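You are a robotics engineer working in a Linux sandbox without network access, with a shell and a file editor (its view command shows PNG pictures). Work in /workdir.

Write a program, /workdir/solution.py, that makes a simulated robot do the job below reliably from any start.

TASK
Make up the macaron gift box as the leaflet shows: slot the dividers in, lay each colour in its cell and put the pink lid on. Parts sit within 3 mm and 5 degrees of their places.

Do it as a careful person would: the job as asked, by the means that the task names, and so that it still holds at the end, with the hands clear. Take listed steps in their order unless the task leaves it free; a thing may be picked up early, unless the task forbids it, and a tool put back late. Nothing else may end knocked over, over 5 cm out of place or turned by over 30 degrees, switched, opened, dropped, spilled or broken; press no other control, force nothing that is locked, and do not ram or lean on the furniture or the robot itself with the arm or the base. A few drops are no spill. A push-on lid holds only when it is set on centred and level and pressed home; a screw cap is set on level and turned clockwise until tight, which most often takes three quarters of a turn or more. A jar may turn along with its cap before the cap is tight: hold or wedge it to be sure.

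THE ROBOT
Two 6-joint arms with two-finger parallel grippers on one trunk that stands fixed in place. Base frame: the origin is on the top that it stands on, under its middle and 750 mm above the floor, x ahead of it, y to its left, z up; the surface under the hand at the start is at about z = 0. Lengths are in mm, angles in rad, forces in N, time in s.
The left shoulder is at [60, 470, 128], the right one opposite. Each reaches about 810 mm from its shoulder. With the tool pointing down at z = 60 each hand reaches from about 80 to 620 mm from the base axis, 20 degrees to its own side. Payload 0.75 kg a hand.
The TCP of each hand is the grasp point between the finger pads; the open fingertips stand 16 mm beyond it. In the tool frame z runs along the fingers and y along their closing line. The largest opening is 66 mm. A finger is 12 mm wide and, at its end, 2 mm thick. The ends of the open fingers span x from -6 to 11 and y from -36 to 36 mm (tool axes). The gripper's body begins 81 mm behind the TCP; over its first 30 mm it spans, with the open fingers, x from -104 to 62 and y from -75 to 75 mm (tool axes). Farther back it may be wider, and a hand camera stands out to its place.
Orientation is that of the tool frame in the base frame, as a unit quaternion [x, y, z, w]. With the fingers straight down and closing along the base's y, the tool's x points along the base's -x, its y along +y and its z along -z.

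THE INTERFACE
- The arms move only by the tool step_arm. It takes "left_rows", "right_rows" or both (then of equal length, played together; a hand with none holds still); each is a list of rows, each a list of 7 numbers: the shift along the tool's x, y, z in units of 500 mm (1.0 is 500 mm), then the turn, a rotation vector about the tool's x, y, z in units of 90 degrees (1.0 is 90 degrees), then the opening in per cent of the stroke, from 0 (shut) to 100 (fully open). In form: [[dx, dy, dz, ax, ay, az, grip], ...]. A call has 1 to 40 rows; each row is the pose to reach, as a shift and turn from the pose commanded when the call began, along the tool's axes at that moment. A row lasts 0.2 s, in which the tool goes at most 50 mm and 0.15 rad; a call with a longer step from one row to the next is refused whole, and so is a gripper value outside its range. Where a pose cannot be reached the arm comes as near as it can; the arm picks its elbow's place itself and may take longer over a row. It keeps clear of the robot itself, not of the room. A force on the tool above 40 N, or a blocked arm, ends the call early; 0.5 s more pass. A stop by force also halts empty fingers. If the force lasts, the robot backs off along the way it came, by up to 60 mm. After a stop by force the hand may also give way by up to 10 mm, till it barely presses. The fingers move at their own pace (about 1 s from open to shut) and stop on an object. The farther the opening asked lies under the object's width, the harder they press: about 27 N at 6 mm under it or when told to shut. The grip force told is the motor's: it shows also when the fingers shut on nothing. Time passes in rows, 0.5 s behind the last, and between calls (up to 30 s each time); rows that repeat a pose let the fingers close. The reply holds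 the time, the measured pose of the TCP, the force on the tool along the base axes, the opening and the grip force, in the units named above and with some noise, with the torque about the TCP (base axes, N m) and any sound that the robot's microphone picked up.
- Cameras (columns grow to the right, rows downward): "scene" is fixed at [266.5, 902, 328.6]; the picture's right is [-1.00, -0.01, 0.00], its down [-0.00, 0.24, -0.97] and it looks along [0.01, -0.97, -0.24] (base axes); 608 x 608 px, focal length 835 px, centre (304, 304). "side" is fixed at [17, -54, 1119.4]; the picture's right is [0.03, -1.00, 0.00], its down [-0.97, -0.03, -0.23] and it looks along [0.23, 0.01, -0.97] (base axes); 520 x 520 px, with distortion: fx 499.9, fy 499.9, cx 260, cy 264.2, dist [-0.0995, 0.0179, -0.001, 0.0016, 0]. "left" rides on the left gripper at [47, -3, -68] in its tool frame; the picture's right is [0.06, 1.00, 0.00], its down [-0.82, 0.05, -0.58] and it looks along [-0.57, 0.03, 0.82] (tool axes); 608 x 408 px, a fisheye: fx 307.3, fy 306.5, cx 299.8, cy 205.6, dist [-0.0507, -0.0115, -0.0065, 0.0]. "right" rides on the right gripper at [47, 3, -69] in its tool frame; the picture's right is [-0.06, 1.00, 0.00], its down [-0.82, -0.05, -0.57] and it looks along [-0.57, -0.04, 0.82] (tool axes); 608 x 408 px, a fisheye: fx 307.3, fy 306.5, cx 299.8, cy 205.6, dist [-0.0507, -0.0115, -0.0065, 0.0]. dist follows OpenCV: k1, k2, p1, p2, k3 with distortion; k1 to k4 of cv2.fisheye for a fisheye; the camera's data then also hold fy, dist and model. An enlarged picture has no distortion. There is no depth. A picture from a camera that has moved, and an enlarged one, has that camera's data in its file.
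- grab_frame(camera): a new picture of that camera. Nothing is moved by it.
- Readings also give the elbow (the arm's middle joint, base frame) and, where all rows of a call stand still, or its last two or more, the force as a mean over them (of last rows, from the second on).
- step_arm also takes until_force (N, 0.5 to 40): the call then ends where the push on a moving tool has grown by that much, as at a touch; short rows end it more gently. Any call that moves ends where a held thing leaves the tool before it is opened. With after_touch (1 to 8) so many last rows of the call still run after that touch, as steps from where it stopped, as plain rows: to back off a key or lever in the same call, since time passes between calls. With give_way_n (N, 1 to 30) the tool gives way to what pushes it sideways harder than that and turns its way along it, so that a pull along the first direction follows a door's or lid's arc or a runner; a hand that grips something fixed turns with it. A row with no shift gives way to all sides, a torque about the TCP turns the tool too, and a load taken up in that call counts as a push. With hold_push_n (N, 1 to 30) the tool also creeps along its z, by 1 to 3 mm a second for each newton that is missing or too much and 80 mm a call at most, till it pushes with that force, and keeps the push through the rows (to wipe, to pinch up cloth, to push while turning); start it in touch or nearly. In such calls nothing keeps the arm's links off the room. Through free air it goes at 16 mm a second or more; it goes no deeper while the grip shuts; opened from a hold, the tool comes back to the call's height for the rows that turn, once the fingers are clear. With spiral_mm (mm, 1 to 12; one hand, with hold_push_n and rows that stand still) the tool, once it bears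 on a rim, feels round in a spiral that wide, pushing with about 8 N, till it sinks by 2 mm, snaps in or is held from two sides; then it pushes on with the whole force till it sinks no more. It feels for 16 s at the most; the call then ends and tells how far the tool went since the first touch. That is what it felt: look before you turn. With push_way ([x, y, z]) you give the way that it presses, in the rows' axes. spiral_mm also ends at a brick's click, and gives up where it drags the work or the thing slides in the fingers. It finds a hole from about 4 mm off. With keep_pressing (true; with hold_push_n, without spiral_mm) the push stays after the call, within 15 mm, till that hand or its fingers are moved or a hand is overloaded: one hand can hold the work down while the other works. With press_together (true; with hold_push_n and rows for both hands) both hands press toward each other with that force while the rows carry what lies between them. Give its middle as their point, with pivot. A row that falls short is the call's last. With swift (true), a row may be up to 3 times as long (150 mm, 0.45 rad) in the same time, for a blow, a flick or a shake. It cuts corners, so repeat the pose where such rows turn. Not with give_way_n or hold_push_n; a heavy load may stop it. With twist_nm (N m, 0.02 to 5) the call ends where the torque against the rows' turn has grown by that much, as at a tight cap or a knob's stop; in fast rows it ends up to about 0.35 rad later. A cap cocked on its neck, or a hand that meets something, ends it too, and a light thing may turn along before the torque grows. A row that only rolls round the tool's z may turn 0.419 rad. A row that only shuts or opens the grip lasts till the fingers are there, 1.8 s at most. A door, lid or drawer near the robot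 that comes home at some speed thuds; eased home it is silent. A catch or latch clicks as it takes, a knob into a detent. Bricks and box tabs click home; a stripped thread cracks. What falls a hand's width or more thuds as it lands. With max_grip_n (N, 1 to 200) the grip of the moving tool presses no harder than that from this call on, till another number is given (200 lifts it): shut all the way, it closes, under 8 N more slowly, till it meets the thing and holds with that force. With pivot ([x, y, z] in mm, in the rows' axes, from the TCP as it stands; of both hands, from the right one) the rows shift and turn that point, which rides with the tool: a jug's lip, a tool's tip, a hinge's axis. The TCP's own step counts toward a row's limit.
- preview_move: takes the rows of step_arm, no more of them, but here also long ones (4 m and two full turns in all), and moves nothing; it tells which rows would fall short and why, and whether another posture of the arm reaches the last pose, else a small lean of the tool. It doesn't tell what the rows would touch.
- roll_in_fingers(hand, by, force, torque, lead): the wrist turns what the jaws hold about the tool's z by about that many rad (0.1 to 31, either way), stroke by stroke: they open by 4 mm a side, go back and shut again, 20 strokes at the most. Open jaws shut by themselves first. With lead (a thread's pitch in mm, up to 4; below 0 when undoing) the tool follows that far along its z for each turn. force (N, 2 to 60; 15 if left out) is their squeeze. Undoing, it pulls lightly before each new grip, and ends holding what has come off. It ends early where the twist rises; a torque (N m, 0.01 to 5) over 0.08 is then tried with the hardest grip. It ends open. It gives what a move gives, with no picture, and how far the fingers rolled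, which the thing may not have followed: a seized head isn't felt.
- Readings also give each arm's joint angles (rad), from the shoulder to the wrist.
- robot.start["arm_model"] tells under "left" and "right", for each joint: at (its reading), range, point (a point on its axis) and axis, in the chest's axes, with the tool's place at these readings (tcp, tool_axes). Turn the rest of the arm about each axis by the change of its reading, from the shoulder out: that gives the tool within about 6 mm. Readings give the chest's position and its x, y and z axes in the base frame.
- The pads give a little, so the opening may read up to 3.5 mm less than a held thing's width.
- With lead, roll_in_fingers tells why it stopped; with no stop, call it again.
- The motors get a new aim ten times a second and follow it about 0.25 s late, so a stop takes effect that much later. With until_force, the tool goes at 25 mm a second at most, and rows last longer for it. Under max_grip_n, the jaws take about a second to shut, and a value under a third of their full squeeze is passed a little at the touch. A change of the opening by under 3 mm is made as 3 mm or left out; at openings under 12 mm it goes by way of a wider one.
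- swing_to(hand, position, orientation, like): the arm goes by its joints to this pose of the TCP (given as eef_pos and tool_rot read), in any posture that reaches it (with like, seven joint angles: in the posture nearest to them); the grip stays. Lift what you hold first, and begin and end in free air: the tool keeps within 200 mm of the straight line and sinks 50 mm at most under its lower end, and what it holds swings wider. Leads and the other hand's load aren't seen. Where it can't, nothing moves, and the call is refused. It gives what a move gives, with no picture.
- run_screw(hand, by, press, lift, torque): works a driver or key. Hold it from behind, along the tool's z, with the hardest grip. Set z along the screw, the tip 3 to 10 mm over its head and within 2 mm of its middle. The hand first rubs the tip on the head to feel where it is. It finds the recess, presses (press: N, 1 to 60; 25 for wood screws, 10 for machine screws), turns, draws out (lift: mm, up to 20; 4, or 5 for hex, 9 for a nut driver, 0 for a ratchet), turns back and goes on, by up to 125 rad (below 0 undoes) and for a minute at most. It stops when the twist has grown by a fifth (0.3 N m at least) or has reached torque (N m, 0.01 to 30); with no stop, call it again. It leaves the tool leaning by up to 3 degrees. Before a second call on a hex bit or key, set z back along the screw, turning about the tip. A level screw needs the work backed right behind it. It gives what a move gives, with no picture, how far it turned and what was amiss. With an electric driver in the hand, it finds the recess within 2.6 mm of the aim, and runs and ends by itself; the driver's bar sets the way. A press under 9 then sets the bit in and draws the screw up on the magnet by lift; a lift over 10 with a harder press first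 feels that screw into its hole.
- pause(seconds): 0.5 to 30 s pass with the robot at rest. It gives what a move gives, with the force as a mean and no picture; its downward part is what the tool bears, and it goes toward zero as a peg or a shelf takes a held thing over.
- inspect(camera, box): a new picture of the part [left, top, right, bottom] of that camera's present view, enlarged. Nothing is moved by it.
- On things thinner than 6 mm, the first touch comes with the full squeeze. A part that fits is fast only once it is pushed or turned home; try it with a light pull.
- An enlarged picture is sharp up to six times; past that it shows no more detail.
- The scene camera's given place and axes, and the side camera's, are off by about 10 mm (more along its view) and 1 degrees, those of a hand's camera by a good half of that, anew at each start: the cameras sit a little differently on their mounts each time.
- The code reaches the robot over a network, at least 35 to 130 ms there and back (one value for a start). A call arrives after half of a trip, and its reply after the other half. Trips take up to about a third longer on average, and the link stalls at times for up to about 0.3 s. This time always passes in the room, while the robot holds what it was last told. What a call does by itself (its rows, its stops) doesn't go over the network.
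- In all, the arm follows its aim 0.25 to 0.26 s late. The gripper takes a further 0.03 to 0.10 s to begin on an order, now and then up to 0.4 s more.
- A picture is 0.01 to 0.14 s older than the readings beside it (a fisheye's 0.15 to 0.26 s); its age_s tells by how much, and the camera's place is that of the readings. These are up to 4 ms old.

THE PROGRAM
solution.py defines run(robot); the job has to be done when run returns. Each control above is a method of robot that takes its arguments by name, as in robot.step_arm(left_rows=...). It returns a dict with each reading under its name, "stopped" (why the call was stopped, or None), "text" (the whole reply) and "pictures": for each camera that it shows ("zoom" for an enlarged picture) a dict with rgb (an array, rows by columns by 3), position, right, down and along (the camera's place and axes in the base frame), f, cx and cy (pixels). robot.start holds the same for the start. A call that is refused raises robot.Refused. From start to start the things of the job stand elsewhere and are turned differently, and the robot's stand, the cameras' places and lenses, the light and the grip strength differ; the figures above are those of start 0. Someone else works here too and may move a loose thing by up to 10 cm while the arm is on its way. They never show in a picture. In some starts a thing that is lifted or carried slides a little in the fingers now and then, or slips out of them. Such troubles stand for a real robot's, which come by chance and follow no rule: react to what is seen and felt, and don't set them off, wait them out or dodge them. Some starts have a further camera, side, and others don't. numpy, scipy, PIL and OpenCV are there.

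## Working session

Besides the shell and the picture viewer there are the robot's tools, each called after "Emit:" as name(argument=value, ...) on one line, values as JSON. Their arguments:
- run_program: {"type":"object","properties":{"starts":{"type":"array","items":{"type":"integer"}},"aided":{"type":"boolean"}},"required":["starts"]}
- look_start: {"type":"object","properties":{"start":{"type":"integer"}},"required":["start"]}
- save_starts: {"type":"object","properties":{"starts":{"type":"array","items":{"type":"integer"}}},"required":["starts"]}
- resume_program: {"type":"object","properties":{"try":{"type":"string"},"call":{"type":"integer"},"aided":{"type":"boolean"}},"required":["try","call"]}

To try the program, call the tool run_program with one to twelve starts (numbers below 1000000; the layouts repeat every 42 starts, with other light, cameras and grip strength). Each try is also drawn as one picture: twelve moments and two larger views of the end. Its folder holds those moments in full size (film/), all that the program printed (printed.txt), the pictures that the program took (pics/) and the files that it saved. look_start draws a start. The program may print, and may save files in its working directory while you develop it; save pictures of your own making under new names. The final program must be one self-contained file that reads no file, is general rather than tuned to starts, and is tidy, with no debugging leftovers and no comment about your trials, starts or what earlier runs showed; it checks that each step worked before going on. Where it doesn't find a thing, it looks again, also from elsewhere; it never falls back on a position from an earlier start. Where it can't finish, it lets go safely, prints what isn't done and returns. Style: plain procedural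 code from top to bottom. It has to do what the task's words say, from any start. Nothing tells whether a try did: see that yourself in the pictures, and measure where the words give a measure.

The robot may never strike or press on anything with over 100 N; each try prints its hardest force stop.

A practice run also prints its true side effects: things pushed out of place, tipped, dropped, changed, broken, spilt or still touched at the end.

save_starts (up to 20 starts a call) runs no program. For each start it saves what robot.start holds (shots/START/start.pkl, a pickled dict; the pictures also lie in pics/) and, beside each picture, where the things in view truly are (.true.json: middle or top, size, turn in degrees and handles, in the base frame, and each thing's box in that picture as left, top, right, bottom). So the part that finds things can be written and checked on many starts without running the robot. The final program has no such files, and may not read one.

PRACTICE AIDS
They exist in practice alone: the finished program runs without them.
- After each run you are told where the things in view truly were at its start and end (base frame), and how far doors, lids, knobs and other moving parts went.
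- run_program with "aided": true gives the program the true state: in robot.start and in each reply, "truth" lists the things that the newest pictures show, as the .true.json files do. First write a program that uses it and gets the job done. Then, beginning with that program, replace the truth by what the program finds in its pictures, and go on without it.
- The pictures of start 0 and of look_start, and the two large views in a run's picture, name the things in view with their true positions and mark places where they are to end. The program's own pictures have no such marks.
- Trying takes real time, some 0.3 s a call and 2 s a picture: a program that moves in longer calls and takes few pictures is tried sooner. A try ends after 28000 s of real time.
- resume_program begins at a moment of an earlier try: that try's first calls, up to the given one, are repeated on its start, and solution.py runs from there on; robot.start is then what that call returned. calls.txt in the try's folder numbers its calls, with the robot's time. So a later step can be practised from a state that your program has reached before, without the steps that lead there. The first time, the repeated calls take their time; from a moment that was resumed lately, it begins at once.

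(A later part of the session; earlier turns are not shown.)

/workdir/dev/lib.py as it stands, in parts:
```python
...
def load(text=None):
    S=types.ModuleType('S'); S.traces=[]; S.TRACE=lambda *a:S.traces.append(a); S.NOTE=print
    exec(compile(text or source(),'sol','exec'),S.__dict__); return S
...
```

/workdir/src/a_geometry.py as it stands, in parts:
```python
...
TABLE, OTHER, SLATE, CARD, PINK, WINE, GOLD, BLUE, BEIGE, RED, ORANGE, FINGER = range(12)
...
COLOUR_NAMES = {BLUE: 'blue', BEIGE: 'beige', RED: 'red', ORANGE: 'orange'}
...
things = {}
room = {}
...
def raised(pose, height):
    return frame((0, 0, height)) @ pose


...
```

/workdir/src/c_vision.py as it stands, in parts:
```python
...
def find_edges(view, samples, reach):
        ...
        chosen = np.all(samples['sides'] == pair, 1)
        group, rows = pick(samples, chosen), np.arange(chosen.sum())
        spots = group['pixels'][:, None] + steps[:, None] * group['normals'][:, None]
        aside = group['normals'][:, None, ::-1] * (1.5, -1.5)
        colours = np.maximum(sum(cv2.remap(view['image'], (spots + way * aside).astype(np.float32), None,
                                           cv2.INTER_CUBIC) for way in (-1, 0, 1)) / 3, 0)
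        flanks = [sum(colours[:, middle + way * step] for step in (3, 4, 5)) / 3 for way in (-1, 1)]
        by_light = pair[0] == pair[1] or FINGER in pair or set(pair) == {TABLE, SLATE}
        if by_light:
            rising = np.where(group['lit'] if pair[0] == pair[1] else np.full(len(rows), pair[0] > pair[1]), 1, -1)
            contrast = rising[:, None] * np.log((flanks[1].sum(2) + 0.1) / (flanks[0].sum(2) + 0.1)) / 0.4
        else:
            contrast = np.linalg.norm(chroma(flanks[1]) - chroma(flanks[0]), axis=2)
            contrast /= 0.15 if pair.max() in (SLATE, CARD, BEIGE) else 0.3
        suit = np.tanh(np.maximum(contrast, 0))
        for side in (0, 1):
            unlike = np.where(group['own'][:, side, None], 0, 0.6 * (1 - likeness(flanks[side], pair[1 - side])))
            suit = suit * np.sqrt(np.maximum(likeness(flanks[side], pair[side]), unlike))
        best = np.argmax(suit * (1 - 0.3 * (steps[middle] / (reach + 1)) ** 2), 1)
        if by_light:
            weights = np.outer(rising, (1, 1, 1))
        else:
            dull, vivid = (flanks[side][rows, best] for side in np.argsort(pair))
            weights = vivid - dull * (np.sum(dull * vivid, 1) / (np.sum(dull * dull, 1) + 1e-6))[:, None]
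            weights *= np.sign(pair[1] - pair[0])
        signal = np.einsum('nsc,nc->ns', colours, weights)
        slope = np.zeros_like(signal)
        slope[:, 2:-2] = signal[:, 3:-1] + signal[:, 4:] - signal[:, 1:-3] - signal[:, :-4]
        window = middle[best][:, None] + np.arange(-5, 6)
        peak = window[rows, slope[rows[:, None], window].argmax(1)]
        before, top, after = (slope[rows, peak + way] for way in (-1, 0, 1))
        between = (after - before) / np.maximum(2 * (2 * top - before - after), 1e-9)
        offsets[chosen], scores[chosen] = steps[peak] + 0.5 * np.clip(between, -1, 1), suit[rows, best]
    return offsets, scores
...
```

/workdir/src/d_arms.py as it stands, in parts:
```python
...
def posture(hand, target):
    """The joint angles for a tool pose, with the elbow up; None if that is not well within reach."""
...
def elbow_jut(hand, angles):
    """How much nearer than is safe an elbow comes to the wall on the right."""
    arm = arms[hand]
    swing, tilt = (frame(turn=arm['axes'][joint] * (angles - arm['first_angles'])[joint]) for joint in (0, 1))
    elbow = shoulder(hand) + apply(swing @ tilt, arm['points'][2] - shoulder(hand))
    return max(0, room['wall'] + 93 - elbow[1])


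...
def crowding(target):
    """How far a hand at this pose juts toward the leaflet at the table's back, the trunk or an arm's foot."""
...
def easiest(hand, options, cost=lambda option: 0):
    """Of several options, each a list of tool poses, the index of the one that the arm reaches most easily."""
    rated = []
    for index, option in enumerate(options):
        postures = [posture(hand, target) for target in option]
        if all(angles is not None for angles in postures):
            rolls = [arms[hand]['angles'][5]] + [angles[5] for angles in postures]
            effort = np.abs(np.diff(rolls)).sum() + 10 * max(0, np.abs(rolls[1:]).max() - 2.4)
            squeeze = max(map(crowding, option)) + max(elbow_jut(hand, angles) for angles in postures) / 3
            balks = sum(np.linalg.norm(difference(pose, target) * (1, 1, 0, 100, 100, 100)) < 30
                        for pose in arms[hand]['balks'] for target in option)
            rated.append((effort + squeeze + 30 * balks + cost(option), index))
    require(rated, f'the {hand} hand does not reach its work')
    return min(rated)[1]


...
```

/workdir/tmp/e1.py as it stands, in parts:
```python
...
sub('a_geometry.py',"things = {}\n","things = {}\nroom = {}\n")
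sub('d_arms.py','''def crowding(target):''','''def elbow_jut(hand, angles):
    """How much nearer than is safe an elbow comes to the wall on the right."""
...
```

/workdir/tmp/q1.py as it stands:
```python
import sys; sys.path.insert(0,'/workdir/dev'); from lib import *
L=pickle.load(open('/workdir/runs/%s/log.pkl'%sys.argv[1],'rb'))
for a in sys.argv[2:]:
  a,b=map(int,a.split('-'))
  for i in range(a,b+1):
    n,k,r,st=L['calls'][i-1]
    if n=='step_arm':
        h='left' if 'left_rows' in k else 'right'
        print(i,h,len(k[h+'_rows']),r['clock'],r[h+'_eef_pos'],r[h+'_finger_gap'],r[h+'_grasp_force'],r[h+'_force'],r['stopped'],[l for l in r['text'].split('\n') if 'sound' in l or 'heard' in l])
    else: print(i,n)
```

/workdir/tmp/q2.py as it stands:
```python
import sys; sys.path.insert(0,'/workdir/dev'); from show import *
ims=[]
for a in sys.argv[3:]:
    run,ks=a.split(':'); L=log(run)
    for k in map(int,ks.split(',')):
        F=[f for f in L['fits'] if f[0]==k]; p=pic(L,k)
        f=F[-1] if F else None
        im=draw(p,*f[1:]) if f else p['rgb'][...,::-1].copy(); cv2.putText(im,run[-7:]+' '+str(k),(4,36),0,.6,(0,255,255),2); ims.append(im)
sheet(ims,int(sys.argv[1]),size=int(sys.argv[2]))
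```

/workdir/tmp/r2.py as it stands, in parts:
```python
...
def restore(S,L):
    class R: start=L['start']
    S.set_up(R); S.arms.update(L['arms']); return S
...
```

```bash
cd /workdir && python3 tmp/q1.py 020_start15 174-204; cat > tmp/q9.py <<'E'
import sys; sys.path.insert(0,'/workdir/tmp'); from r3 import *
L=log('020_start15'); S=restore(load(),L); S.room['wall']=-644
for n,(p,on) in L['calls'][174][3].items(): S.things[n].update(pose=p,on=on)
for t in S.HALF_TURNS:
    T=S.raised(S.things['short divider 3']['pose']@t@S.DIVIDER_GRIP,55); a=S.posture('right',T); print(T[:3,3],a,S.crowding(T),a is not None and S.elbow_jut('right',a))
E
python3 tmp/q9.py; awk -F'[][]' '($2>=350 && $2<=370)' runs/020_start10/notes.txt | cut -c1-120;  awk -F'[][]' '($2>=116 && $2<=140)' runs/020_start10/notes.txt | cut -c1-120; python3 -c "
import json,glob
print([(t['name'],t.get('size')) for t in json.load(open(glob.glob('/workdir/shots/0/pics/*scene.true.json')[0]))])" 2>&1 | cut -c1-900
```

```text
174 left 2 359.1 [18.3, 244.8, 106.8] 66.0 0.1 [0.2, 0.7, 1.4] None []
175 right 19 363.9 [181.5, -366.0, 89.9] 65.8 0.1 [0.8, -0.3, 1.3] None []
176 grab_frame
177 grab_frame
178 right 4 365.9 [176.2, -369.7, 54.7] 20.0 0.1 [-1.0, 0.5, 1.8] None []
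179 grab_frame
180 grab_frame
181 right 4 373.6 [176.3, -369.6, 43.4] 20.0 0.0 [-0.4, -0.9, 1.6] None []
182 right 5 375.3 [175.9, -370.6, 68.3] 20.0 0.0 [-0.4, 0.0, -1.5] None []
183 right 4 376.9 [182.4, -364.8, 99.7] 65.8 0.1 [-2.3, -1.0, -1.6] None []
184 right 3 378.2 [188.1, -358.9, 126.1] 65.8 0.0 [-1.2, 0.6, -1.0] None []
185 right 19 382.9 [298.1, -431.3, 204.2] 65.8 0.0 [-2.6, -0.3, -1.3] None []
186 left 3 384.1 [20.5, 247.0, 128.0] 66.0 0.1 [-0.5, 0.7, -1.4] None []
187 left 25 390.1 [294.6, 426.3, 203.5] 66.0 0.1 [-2.1, -0.1, -2.6] None []
188 right 22 395.6 [225.8, -47.4, 190.1] 65.8 0.0 [-1.2, -5.2, -2.0] None []
189 grab_frame
190 right 24 401.7 [197.9, -342.2, 193.1] 65.8 0.0 [1.4, 2.4, 1.5] None []
191 grab_frame
192 left 25 408.1 [17.5, 242.7, 115.5] 66.0 0.1 [2.0, 2.0, -0.3] None []
193 left 2 409.1 [17.0, 242.3, 112.1] 66.0 0.0 [0.4, -0.6, 1.3] None []
194 right 23 414.6 [183.9, -332.6, 87.5] 65.8 0.0 [-0.4, 0.4, 1.0] None []
195 grab_frame
196 grab_frame
197 right 3 416.3 [183.7, -333.2, 53.6] 19.8 0.0 [0.4, 0.0, 1.5] None []
198 grab_frame
199 grab_frame
200 right 4 418.3 [183.6, -332.5, 34.1] 19.8 0.1 [0.9, -0.1, 1.8] None []
201 right 2 419.3 [183.1, -332.3, 35.3] 19.8 0.2 [-0.6, 0.2, -1.6] None []
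202 right 3 420.8 [183.5, -331.7, 35.8] 0.9 26.6 [0.1, 0.6, -0.8] None []
203 right 1 421.6 [183.5, -331.6, 35.9] 0.9 25.9 [1.3, 0.1, -0.2] None []
204 right 6 423.4 [184.4, -331.8, 66.8] 0.9 25.9 [-0.9, 0.9, -1.5] None []
[ 168.27 -366.46   90.56] [ 0.79 -0.61  2.58 -0.07  1.17 -0.52] 15.236397712631913 6.011229048364157
[ 176.29 -329.32   90.37] [ 0.91 -0.47  2.5  -0.07  1.12  2.74] 0 0
[351] refine left box 0.99 [ 1.3  -0.   -0.71  0.1   0.14 -0.04]
[351] refine left beige macaron 1 0.75 [ 0.72 -0.24  0.26  0.    0.   -0.  ]
[351] lies (-25, 25) [ 0.29 -0.67 -0.05]
[353] recognise red macaron 1 1.0 [347.73 265.05   3.87] [-0.27  1.05 -0.13]
[355] recognise red macaron 1 1.0 [322.79 249.04   4.41] [-24.94 -16.01   0.53]
[355] TROUBLE the red macaron 1 is no longer where it was 
[363] recognise red macaron 1 1.0 [322.8  247.16   1.02] [ 0.01 -1.88 -3.39]
[366] recognise red macaron 1 1.0 [322.76 248.25   3.91] [-0.03  1.09  2.89]
[368] recognise red macaron 1 1.0 [322.96 248.47   3.96] [0.2  0.22 0.06]
[119] refine right box 0.98 [ 0.21  0.24 -0.58  0.05 -0.05 -0.19]
[120] watch box 0.99 [-0.69 -1.99 -2.51  0.14  0.17  0.29]
[120] refine left short divider 1 1.0 [ 0.14 -0.05 -0.21 -0.09 -0.09 -0.07]
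[121] carry [ 0.26 -0.45  0.88 -0.06  0.04 -0.07] 1.2
[122] carry [ 0.03 -0.16  0.63 -0.08  0.03  0.05] 1.2
[123] refine right box 0.98 [-0.42 -4.8   0.32 -0.03  0.01 -0.01]
[124] watch box 0.99 [ 0.35  0.22 -0.3   0.03 -0.01 -0.17]
[124] refine left short divider 1 0.98 [ 0.1  -0.06  0.28 -0.04 -0.08 -0.03]
[125] carry [-1.22 -0.19  1.32  0.18  0.13 -0.04] 1.2
[126] watch box 0.98 [ 0.02 -0.71  0.01 -0.01  0.01 -0.04]
[126] refine left short divider 1 0 [ 0.  0. -0.  0. -0.  0.]
[127] carry [-1.12 -0.19  3.72  0.18  0.13 -0.04] 1.2
[128] watch box 0.99 [ 0.06 -0.07 -0.02 -0.01 -0.    0.01]
[128] refine left short divider 1 0 [-0.  0. -0. -0. -0.  0.]
[128] again [-0.17 -0.39]
[131] refine right box 0.98 [ 0.   -1.57 -0.16 -0.09 -0.08 -0.25]
[132] watch box 0.99 [-0.16  0.94  0.16  0.11  0.09  0.17]
[132] refine left short divider 1 0.99 [-0.19 -0.01 -0.04 -0.08 -0.09 -0.1 ]
[133] carry [-0.36  0.32 -0.09  0.13  0.15  0.04] 1.2
[134] carry [-0.03  0.   -0.22 -0.01 -0.1   0.09] 1.2
[135] refine right box 0.98 [-0.28 -4.68  0.16  0.07  0.   -0.06]
[136] watch box 0.99 [-0.21 -0.02 -0.11 -0.07  0.01 -0.05]
[136] refine left short divider 1 0.97 [ 0.17 -0.09  0.02 -0.09 -0.13  0.06]
[137] carry [-2.45  0.62  1.31 -0.04  0.15 -0.03] 1.2
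[138] watch box 0.99 [-0.33 -1.84 -0.05 -0.01  0.01 -0.21]
[138] refine left short divider 1 0 [ 0.  0. -0. -0.  0.  0.]
[139] carry [ 1.04 -0.66  3.81 -0.12 -0.26 -0.02] 1.2
[140] watch box 0.99 [ 0.99  2.76 -0.   -0.01 -0.02  0.08]
[140] refine left short divider 1 0.48 [ 0.55 -0.05 -0.12 -0.01 -0.06  0.13]
Traceback (most recent call last):
  File "<string>", line 3, in <module>
    print([(t['name'],t.get('size')) for t in json.load(open(glob.glob('/workdir/shots/0/pics/*scene.true.json')[0]))])
            ~^^^^^^^^
TypeError: string indices must be integers, not 'str'
```

```bash
cd /workdir && python3 - <<'E'
import sys; sys.path.insert(0,'tmp'); from ed import *
sub('d_arms.py',"squeeze = max(map(crowding, option)) + max(","squeeze = sum(map(crowding, option)) + max(")
sub('c_vision.py',"""            contrast /= 0.15 if pair.max() in (SLATE, CARD, BEIGE) else 0.3
""","""            contrast /= 0.15 if pair.max() in (SLATE, CARD, BEIGE) else 0.3
            if pair.max() in COLOUR_NAMES:
                contrast += np.maximum(0, np.sign(pair[1] - pair[0]) * brighter) / 0.8
""")
sub('c_vision.py',"""        if by_light:
            rising = np.where(group['lit'] if pair[0] == pair[1] else np.full(len(rows), pair[0] > pair[1]), 1, -1)
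            contrast = rising[:, None] * np.log((flanks[1].sum(2) + 0.1) / (flanks[0].sum(2) + 0.1)) / 0.4
""","""        brighter = np.log((flanks[1].sum(2) + 0.1) / (flanks[0].sum(2) + 0.1))
        if by_light:
            rising = np.where(group['lit'] if pair[0] == pair[1] else np.full(len(rows), pair[0] > pair[1]), 1, -1)
            contrast = rising[:, None] * brighter / 0.4
""")
sub('c_vision.py',"""            weights = vivid - dull * (np.sum(dull * vivid, 1) / (np.sum(dull * dull, 1) + 1e-6))[:, None]
            weights *= np.sign(pair[1] - pair[0])
""","""            in_shade = (pair.max() in COLOUR_NAMES) & (dull.sum(1) < 0.6 * vivid.sum(1))
            alike = np.where(in_shade, 1, np.sum(dull * vivid, 1) / (np.sum(dull * dull, 1) + 1e-6))
            weights = (vivid - alike[:, None] * dull) * np.sign(pair[1] - pair[0])
""")
E
python3 tmp/q2.py 3 600 020_start10:124,126,140 020_start8:200,202 020_start27:470;  awk -F'[][]' '($2>=190 && $2<=204)' runs/020_start8/notes.txt | cut -c1-120; awk -F'[][]' '($2>=455 && $2<=503)' runs/020_start27/notes.txt | cut -c1-120; head -c 700 shots/0/pics/*scene.true.json
```

```text
[193] refine right box 0.93 [-0.58  0.24 -0.1   0.06  0.05  0.11]
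[194] watch box 0.99 [ 0.19 -2.24  3.83 -0.32  0.1  -0.02]
[194] refine left short divider 3 0.99 [-0.41  0.3  -1.71 -0.01 -0.73 -0.31]
[195] carry [ 2.17  0.55  1.57 -0.12 -0.72 -0.14] 0.8
[196] carry [ 3.85 -2.63  4.07 -0.16 -0.85 -0.2 ] 0.8
[197] refine right box 0.93 [-0.88 -3.37  0.27 -0.05  0.21  1.09]
[198] watch box 0.99 [-0.37  0.2   0.04  0.06 -0.17 -0.08]
[198] refine left short divider 3 0.97 [ 0.88  0.21  0.68  0.    0.01 -0.09]
[199] carry [ 4.62  0.36  5.14 -0.07 -1.06  0.14] 0.8
[200] refine right box 0.93 [-0.2  -0.03 -0.07 -0.11  0.15 -0.04]
[201] watch box 0.99 [ 0.18 -0.09  0.16  0.11 -0.14  0.06]
[201] refine left short divider 3 1.0 [0.33 0.06 0.23 0.02 0.15 0.15]
[202] carry [ 4.51  0.14  4.98 -0.21 -0.87 -0.08] 0.8
[202] again [20.25 21.72]
[459] take lid 17.9 [0.23 0.23 0.36]
[460] cut short right stopped in row 7 (right hand): the held thing left the tool; the commanded pose is now the measure
[460] TROUBLE the lid slipped out of the fingers 
[480] take lid 17.9 [ 0.71  0.07 -0.57]
[483] watch box 0.95 [-0.63  0.08 -1.36  0.24 -0.26 -0.01]
[483] refine left lid 0.8 [-0.58  0.61  2.03  0.26 -0.29 -0.03]
[483] lid [ 0.56 44.16]
[486] watch box 0.91 [ 0.2  -0.09 -0.01  0.08 -0.   -0.02]
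[486] refine left lid 0.85 [ 0.18 -0.01 -0.06 -0.2  -0.02  0.07]
[486] lid [ 0.73 28.77]
[487] carry [-0.05  0.99  0.33  0.22 -0.09  0.04] 17.9
[488] watch box 1.0 [ 0.39  0.09  0.19 -0.04 -0.06  0.07]
[488] refine left lid 0.85 [-0.39 -0.1   0.02  0.13 -0.02 -0.03]
[488] lid [ 0.87 12.88]
[489] carry [ 0.25  1.18  2.37  0.27 -0.19  0.07] 17.9
[490] watch box 0.91 [ 0.1  -0.04  0.05 -0.01 -0.01  0.02]
[490] refine left lid 0.75 [ 0.3   0.03  0.29 -0.39  0.19 -0.09]
[490] lid [1.25 0.78]
[491] carry [ 0.77  1.71 10.59  0.53 -0.17 -0.11] 17.9
[492] watch box 0.95 [ 0.25  0.09  0.12 -0.03 -0.01  0.04]
[492] refine left lid 0.74 [-0.31 -0.56 -0.02 -0.65  0.17  0.09]
[492] lid [1.22 0.68]
[493] carry [ 0.69  1.37  0.63  0.13 -0.24 -0.03] 17.9
[494] watch box 0.95 [ 0.2   0.01  0.1  -0.03 -0.04  0.04]
[494] refine left lid 0.75 [-0.15 -0.19  0.03 -0.17  0.25 -0.04]
[494] lid [1.31 0.71]
[499] watch box 0.92 [ 0.31  0.01  0.17  0.02 -0.01  0.02]
[499] refine left lid 0.71 [ 0.13 -0.15 -0.08 -0.06 -0.    0.03]
[499] lid [1.1  0.68]
[503] cpu 125
{"time_s": 0.0, "things": [{"name": "gift box", "centre": [252.0, -35.0, 13.0], "size": [212.0, 112.0, 26.0], "yaw": 130.0, "tilt": 0, "foot_top_z": [0.0, 26.0], "box": [248, 350, 438, 434]}, {"name": "long divider", "centre": [288.0, -325.0, 20.0], "size": [197.0, 2.0, 23.0], "yaw": -86.0, "tilt": 0, "foot_top_z": [8.0, 31.0], "box": [310, 299, 318, 346]}, {"name": "short divider", "centre": [192.0, -332.0, 20.0], "size": [97.0, 2.0, 23.0], "yaw": -86.0, "tilt": 0, "foot_top_z": [8.0, 31.0], "box": [372, 307, 382, 337]}, {"name": "short divider", "centre": [224.0, -330.0, 20.0], "size": [97.0, 2.0, 23.0], "yaw": -86.0, "tilt": 0, "foot_top_z": [8.0, 31.0], "box": [352, 307, 360, 337]}, {"na
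```

View /workdir/tmp/a.png

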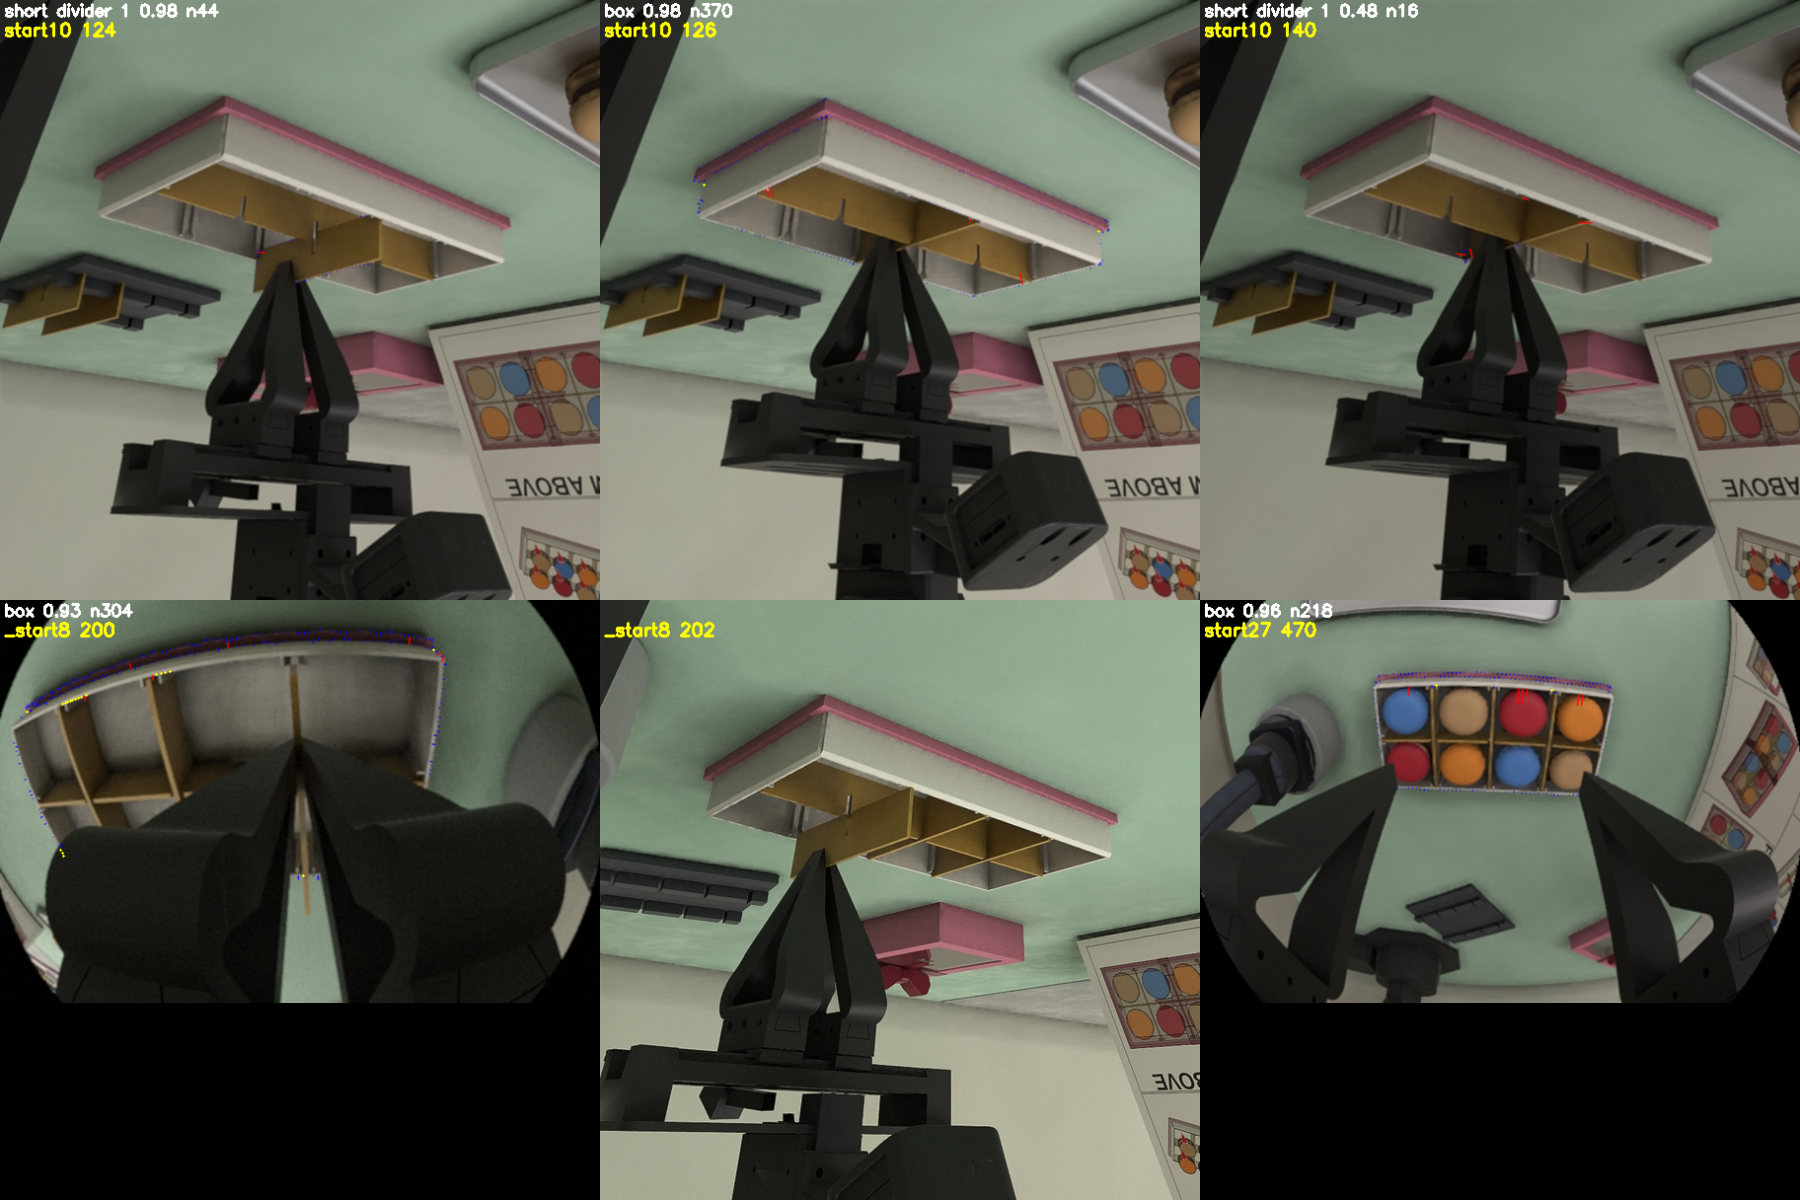

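```bash
cd /workdir && wc -l src/*.py && cat src/a_geometry.py src/b_models.py
```

```text
   97 src/a_geometry.py
  113 src/b_models.py
  236 src/c_vision.py
  273 src/d_arms.py
  288 src/e_finding.py
  483 src/f_handling.py
   80 src/z_run.py
 1570 total
"""Makes up the macaron gift box: first the dividers, then the macarons, then the lid.

The hand cameras find the things by fitting solid models to the colour edges in their pictures,
and the same fits calibrate the arms. The right hand sets the dividers and the lid while the left
camera watches from the side. The left hand lays the macarons.

Lengths are in mm and angles in rad. A pose is a 4 x 4 matrix. The pose of a thing is that of the
middle of its foot, with x along its long side and z up.
"""
import cv2
import numpy as np
from scipy.optimize import least_squares
from scipy.spatial import ConvexHull
from scipy.spatial.transform import Rotation

HANDS = ('left', 'right')
TABLE, OTHER, SLATE, CARD, PINK, WINE, GOLD, BLUE, BEIGE, RED, ORANGE, FINGER = range(12)

# The leaflet's plan: the middle of each cell in the box, and the colour that goes there.
PLAN = {(-75, 25): BLUE, (-25, 25): BEIGE, (25, 25): RED, (75, 25): ORANGE,
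        (-75, -25): RED, (-25, -25): ORANGE, (25, -25): BLUE, (75, -25): BEIGE}
COLOUR_NAMES = {BLUE: 'blue', BEIGE: 'beige', RED: 'red', ORANGE: 'orange'}
FLOOR, RIM, PLINTH = 4, 26, 5.5
DIVIDER_HEIGHT, MACARON_HEIGHT, LID_HEIGHT = 23, 26, 31
FULL_GAP = 66
FINGERTIP = (3, 0, 16)
PLAY = np.array([5, 11, 7.8, 1.5, 1.6, 5.1]) / 1000

# Each material's chroma (log R/G, log B/G) against the table: two ends of a line and a tolerance.
TINTS = {TABLE: ((-0.03, -0.05), (0.02, 0.02), 0.06), SLATE: ((0.04, 0.09), (0.15, 0.2), 0.07),
         CARD: ((0.14, 0.0), (0.21, 0.12), 0.07), PINK: ((0.42, 0.1), (0.75, 0.3), 0.13),
         WINE: ((0.55, 0.12), (1.3, 0.36), 0.17), GOLD: ((0.28, -0.25), (0.5, -1.2), 0.13),
         BLUE: ((-0.15, 0.4), (-0.45, 0.65), 0.12), BEIGE: ((0.3, -0.14), (0.42, -0.33), 0.08),
         RED: ((0.95, 0.15), (1.6, 0.3), 0.16), ORANGE: ((0.52, -0.55), (0.85, -1.1), 0.13)}

arms = {}
things = {}
room = {}
sightings = []


def require(condition, trouble):
    """Ends the present attempt at a step unless a condition holds."""
    if not condition:
        raise RuntimeError(trouble)


# ---------------------------------------------------------------- poses

def frame(position=(0, 0, 0), turn=(0, 0, 0)):
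    pose = np.eye(4)
    pose[:3, :3] = cv2.Rodrigues(np.array(turn, float))[0]
    pose[:3, 3] = position
    return pose


def inverse(pose):
    back = np.eye(4)
    back[:3, :3] = pose[:3, :3].T
    back[:3, 3] = -pose[:3, :3].T @ pose[:3, 3]
    return back


def apply(pose, points):
    return np.asarray(points, float) @ pose[:3, :3].T + pose[:3, 3]


def twist(pose):
    """The shift and the rotation vector of a pose, as six numbers."""
    return np.r_[pose[:3, 3], Rotation.from_matrix(pose[:3, :3]).as_rotvec()]


def difference(pose, target):
    """The shift and the turn, in base axes, that take a pose to a target."""
    return np.r_[target[:3, 3] - pose[:3, 3], twist(target @ inverse(pose))[3:]]


def wrap(angle):
    return (angle + np.pi) % (2 * np.pi) - np.pi


def heading_of(pose):
    return np.arctan2(pose[1, 0], pose[0, 0])


def upright(position, heading):
    return frame(position, (0, 0, heading))


def raised(pose, height):
    return frame((0, 0, height)) @ pose


def pointing(position, heading, lean=0):
    """The tool pose with the fingertips at a position and the camera facing along a heading."""
    return upright(position, heading) @ frame(turn=(0, np.pi - lean, 0)) @ inverse(frame(FINGERTIP))


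# ---------------------------------------------------------------- solid models

def solid(corners, material, outlined=True):
    """A convex solid. The edges of an outlined one are looked for in the pictures."""
    corners = np.array(corners, float)
    hull = ConvexHull(corners)
    edges = [corners[np.intersect1d(hull.simplices[face], hull.simplices[other])]
             for face, others in enumerate(hull.neighbors) for other in others
             if outlined and other > face and hull.equations[face, :3] @ hull.equations[other, :3] < 0.9999]
    return dict(corners=corners, planes=np.unique(hull.equations.round(5), axis=0), edges=edges, material=material)


def prism(outline, axis, ends, material):
    return solid([np.insert(np.array(point, float), axis, end) for point in outline for end in ends], material)


def block(xs, ys, zs, material, outlined=True):
    return solid([(x, y, z) for x in xs for y in ys for z in zs], material, outlined)


def shape_of(solids):
    most = max(len(part['planes']) for part in solids)
    corners = np.concatenate([part['corners'] for part in solids])
    centre = (corners.min(0) + corners.max(0)) / 2
    return dict(planes=np.array([np.resize(part['planes'], (most, 4)) for part in solids], np.float32),
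                materials=np.array([part['material'] for part in solids]),
                edges=np.reshape([edge for part in solids for edge in part['edges']], (-1, 2, 3)),
                centre=centre, radius=np.linalg.norm(corners - centre, axis=1).max())


def box_shape():
    solids = [block((-101, 101), (-51, 51), (0, FLOOR), CARD, False)]
    for side in (-1, 1):
        for axis, across, along in ((0, 52, 102), (1, 102, 52)):
            wall = [(across - 3, 0), (across, 0), (across, RIM - 2.5), (across - 1.5, RIM), (across - 3, RIM)]
            solids.append(prism(np.multiply(wall, (side, 1)), axis, (1.5 - along, along - 1.5), CARD))
        solids.append(block((-105.7, 105.7), (side * 52, side * 55.7), (0, PLINTH), WINE))
        solids.append(block((side * 102, side * 105.7), (-52, 52), (0, PLINTH), WINE))
    return shape_of(solids)


def rack_shape():
    rails = [block((side * 30, side * 42), (-62, 62), (7.2, 16), SLATE) for side in (-1, 1)]
    return shape_of([block((-65, 65), (-62, 62), (0, 7.2), SLATE)] + rails)


def divider_shape(half, slots, slots_up):
    """A strip with slots that open toward one of its long edges."""
    closed, bottom, neck, mouth = (0, 11.25, 20, 23) if slots_up else (23, 11.75, 3, 0)
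    solids = [block((slot - 1.4, slot + 1.4), (-1, 1), (closed, bottom), GOLD) for slot in slots]
    bounds = [-half] + slots + [half]
    for start, end in zip(bounds, bounds[1:]):
        outline = []
        for bound, inward in ((start, 1), (end, -1)):
            inset = inward if bound in slots else 0
            outline += [(bound + 1.4 * inset, closed), (bound + 1.4 * inset, neck), (bound + 3.2 * inset, mouth)]
        solids.append(prism(outline, 1, (-1, 1), GOLD))
    return shape_of(solids)


def macaron_shape(colour):
    profile = ((13.5, 0), (18.1, 2.2), (20.2, 5.8), (20.2, 20.2), (18.1, 23.8), (13.5, 26))
    turns = np.linspace(0, 2 * np.pi, 20, endpoint=False)
    return shape_of([solid([(radius * np.cos(turn), radius * np.sin(turn), height)
                            for radius, height in profile for turn in turns], colour)])


def lid_shape():
    top = (LID_HEIGHT - 1, LID_HEIGHT)
    solids = [block((-8, 8), (-55.7, 55.7), top, WINE), block((-8, 8), (-36, 36), (LID_HEIGHT, 53), OTHER, False),
              block((-91.8, 91.8), (-41.75, 41.75), (top[0] - 0.2, top[0]), OTHER, False)]
    for side in (-1, 1):
        for end in (-1, 1):
            solids.append(block((end * 8, end * 105.7), (side * 52.7, side * 55.7), (0, LID_HEIGHT), PINK))
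            solids.append(block((end * 8, end * 105.7), (side * 41.75, side * 52.7), top, PINK))
        solids.append(block((side * 102.7, side * 105.7), (-52.7, 52.7), (0, LID_HEIGHT), PINK))
        solids.append(block((side * 91.8, side * 102.7), (-41.75, 41.75), top, PINK))
        solids.append(block((-8, 8), (side * 52.7, side * 55.7), (0, LID_HEIGHT), WINE))
    return shape_of(solids)


def finger_shape(side):
    """A finger in the tool's axes, with the face of its pad at y = 0."""
    tip = [(x, side * y, 16) for x in (-2, 8) for y in (0, 1.7)]
    neck = [(x, side * y, -16) for x in (-12.9, 14.7) for y in (2.9, 14.8)]
    knuckle = [(x, side * y, z) for x, y, z in ((-26, 7, -55), (18, 7, -55), (15, 36, -30), (18, 46, -55), (-26, 46, -55))]
    end = solid(tip + neck, FINGER)
    end['edges'] = [edge for edge in end['edges'] if edge[:, 2].max() > 0]
    return shape_of([end, solid(neck + knuckle, FINGER, False)])


def hand_shape():
    return shape_of([block((-104, 20), (-75, 75), (-200, -85), FINGER, False)])


def add_thing(name, shape, pose, on=None):
    things[name] = dict(shape=shape, pose=pose, on=on, touches=0)


def place(name, pose):
    """Notes a new pose of a thing. What is in it, on it or held by it goes along."""
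    change = pose @ inverse(things[name]['pose'])
    things[name]['pose'] = frame(pose[:3, 3], twist(pose)[3:])
    for other, thing in things.items():
        if thing['on'] == name:
            place(other, change @ thing['pose'])


def family(name):
    """A thing and all that goes along with it."""
    return [name] + [member for other in things if things[other]['on'] == name for member in family(other)]
```

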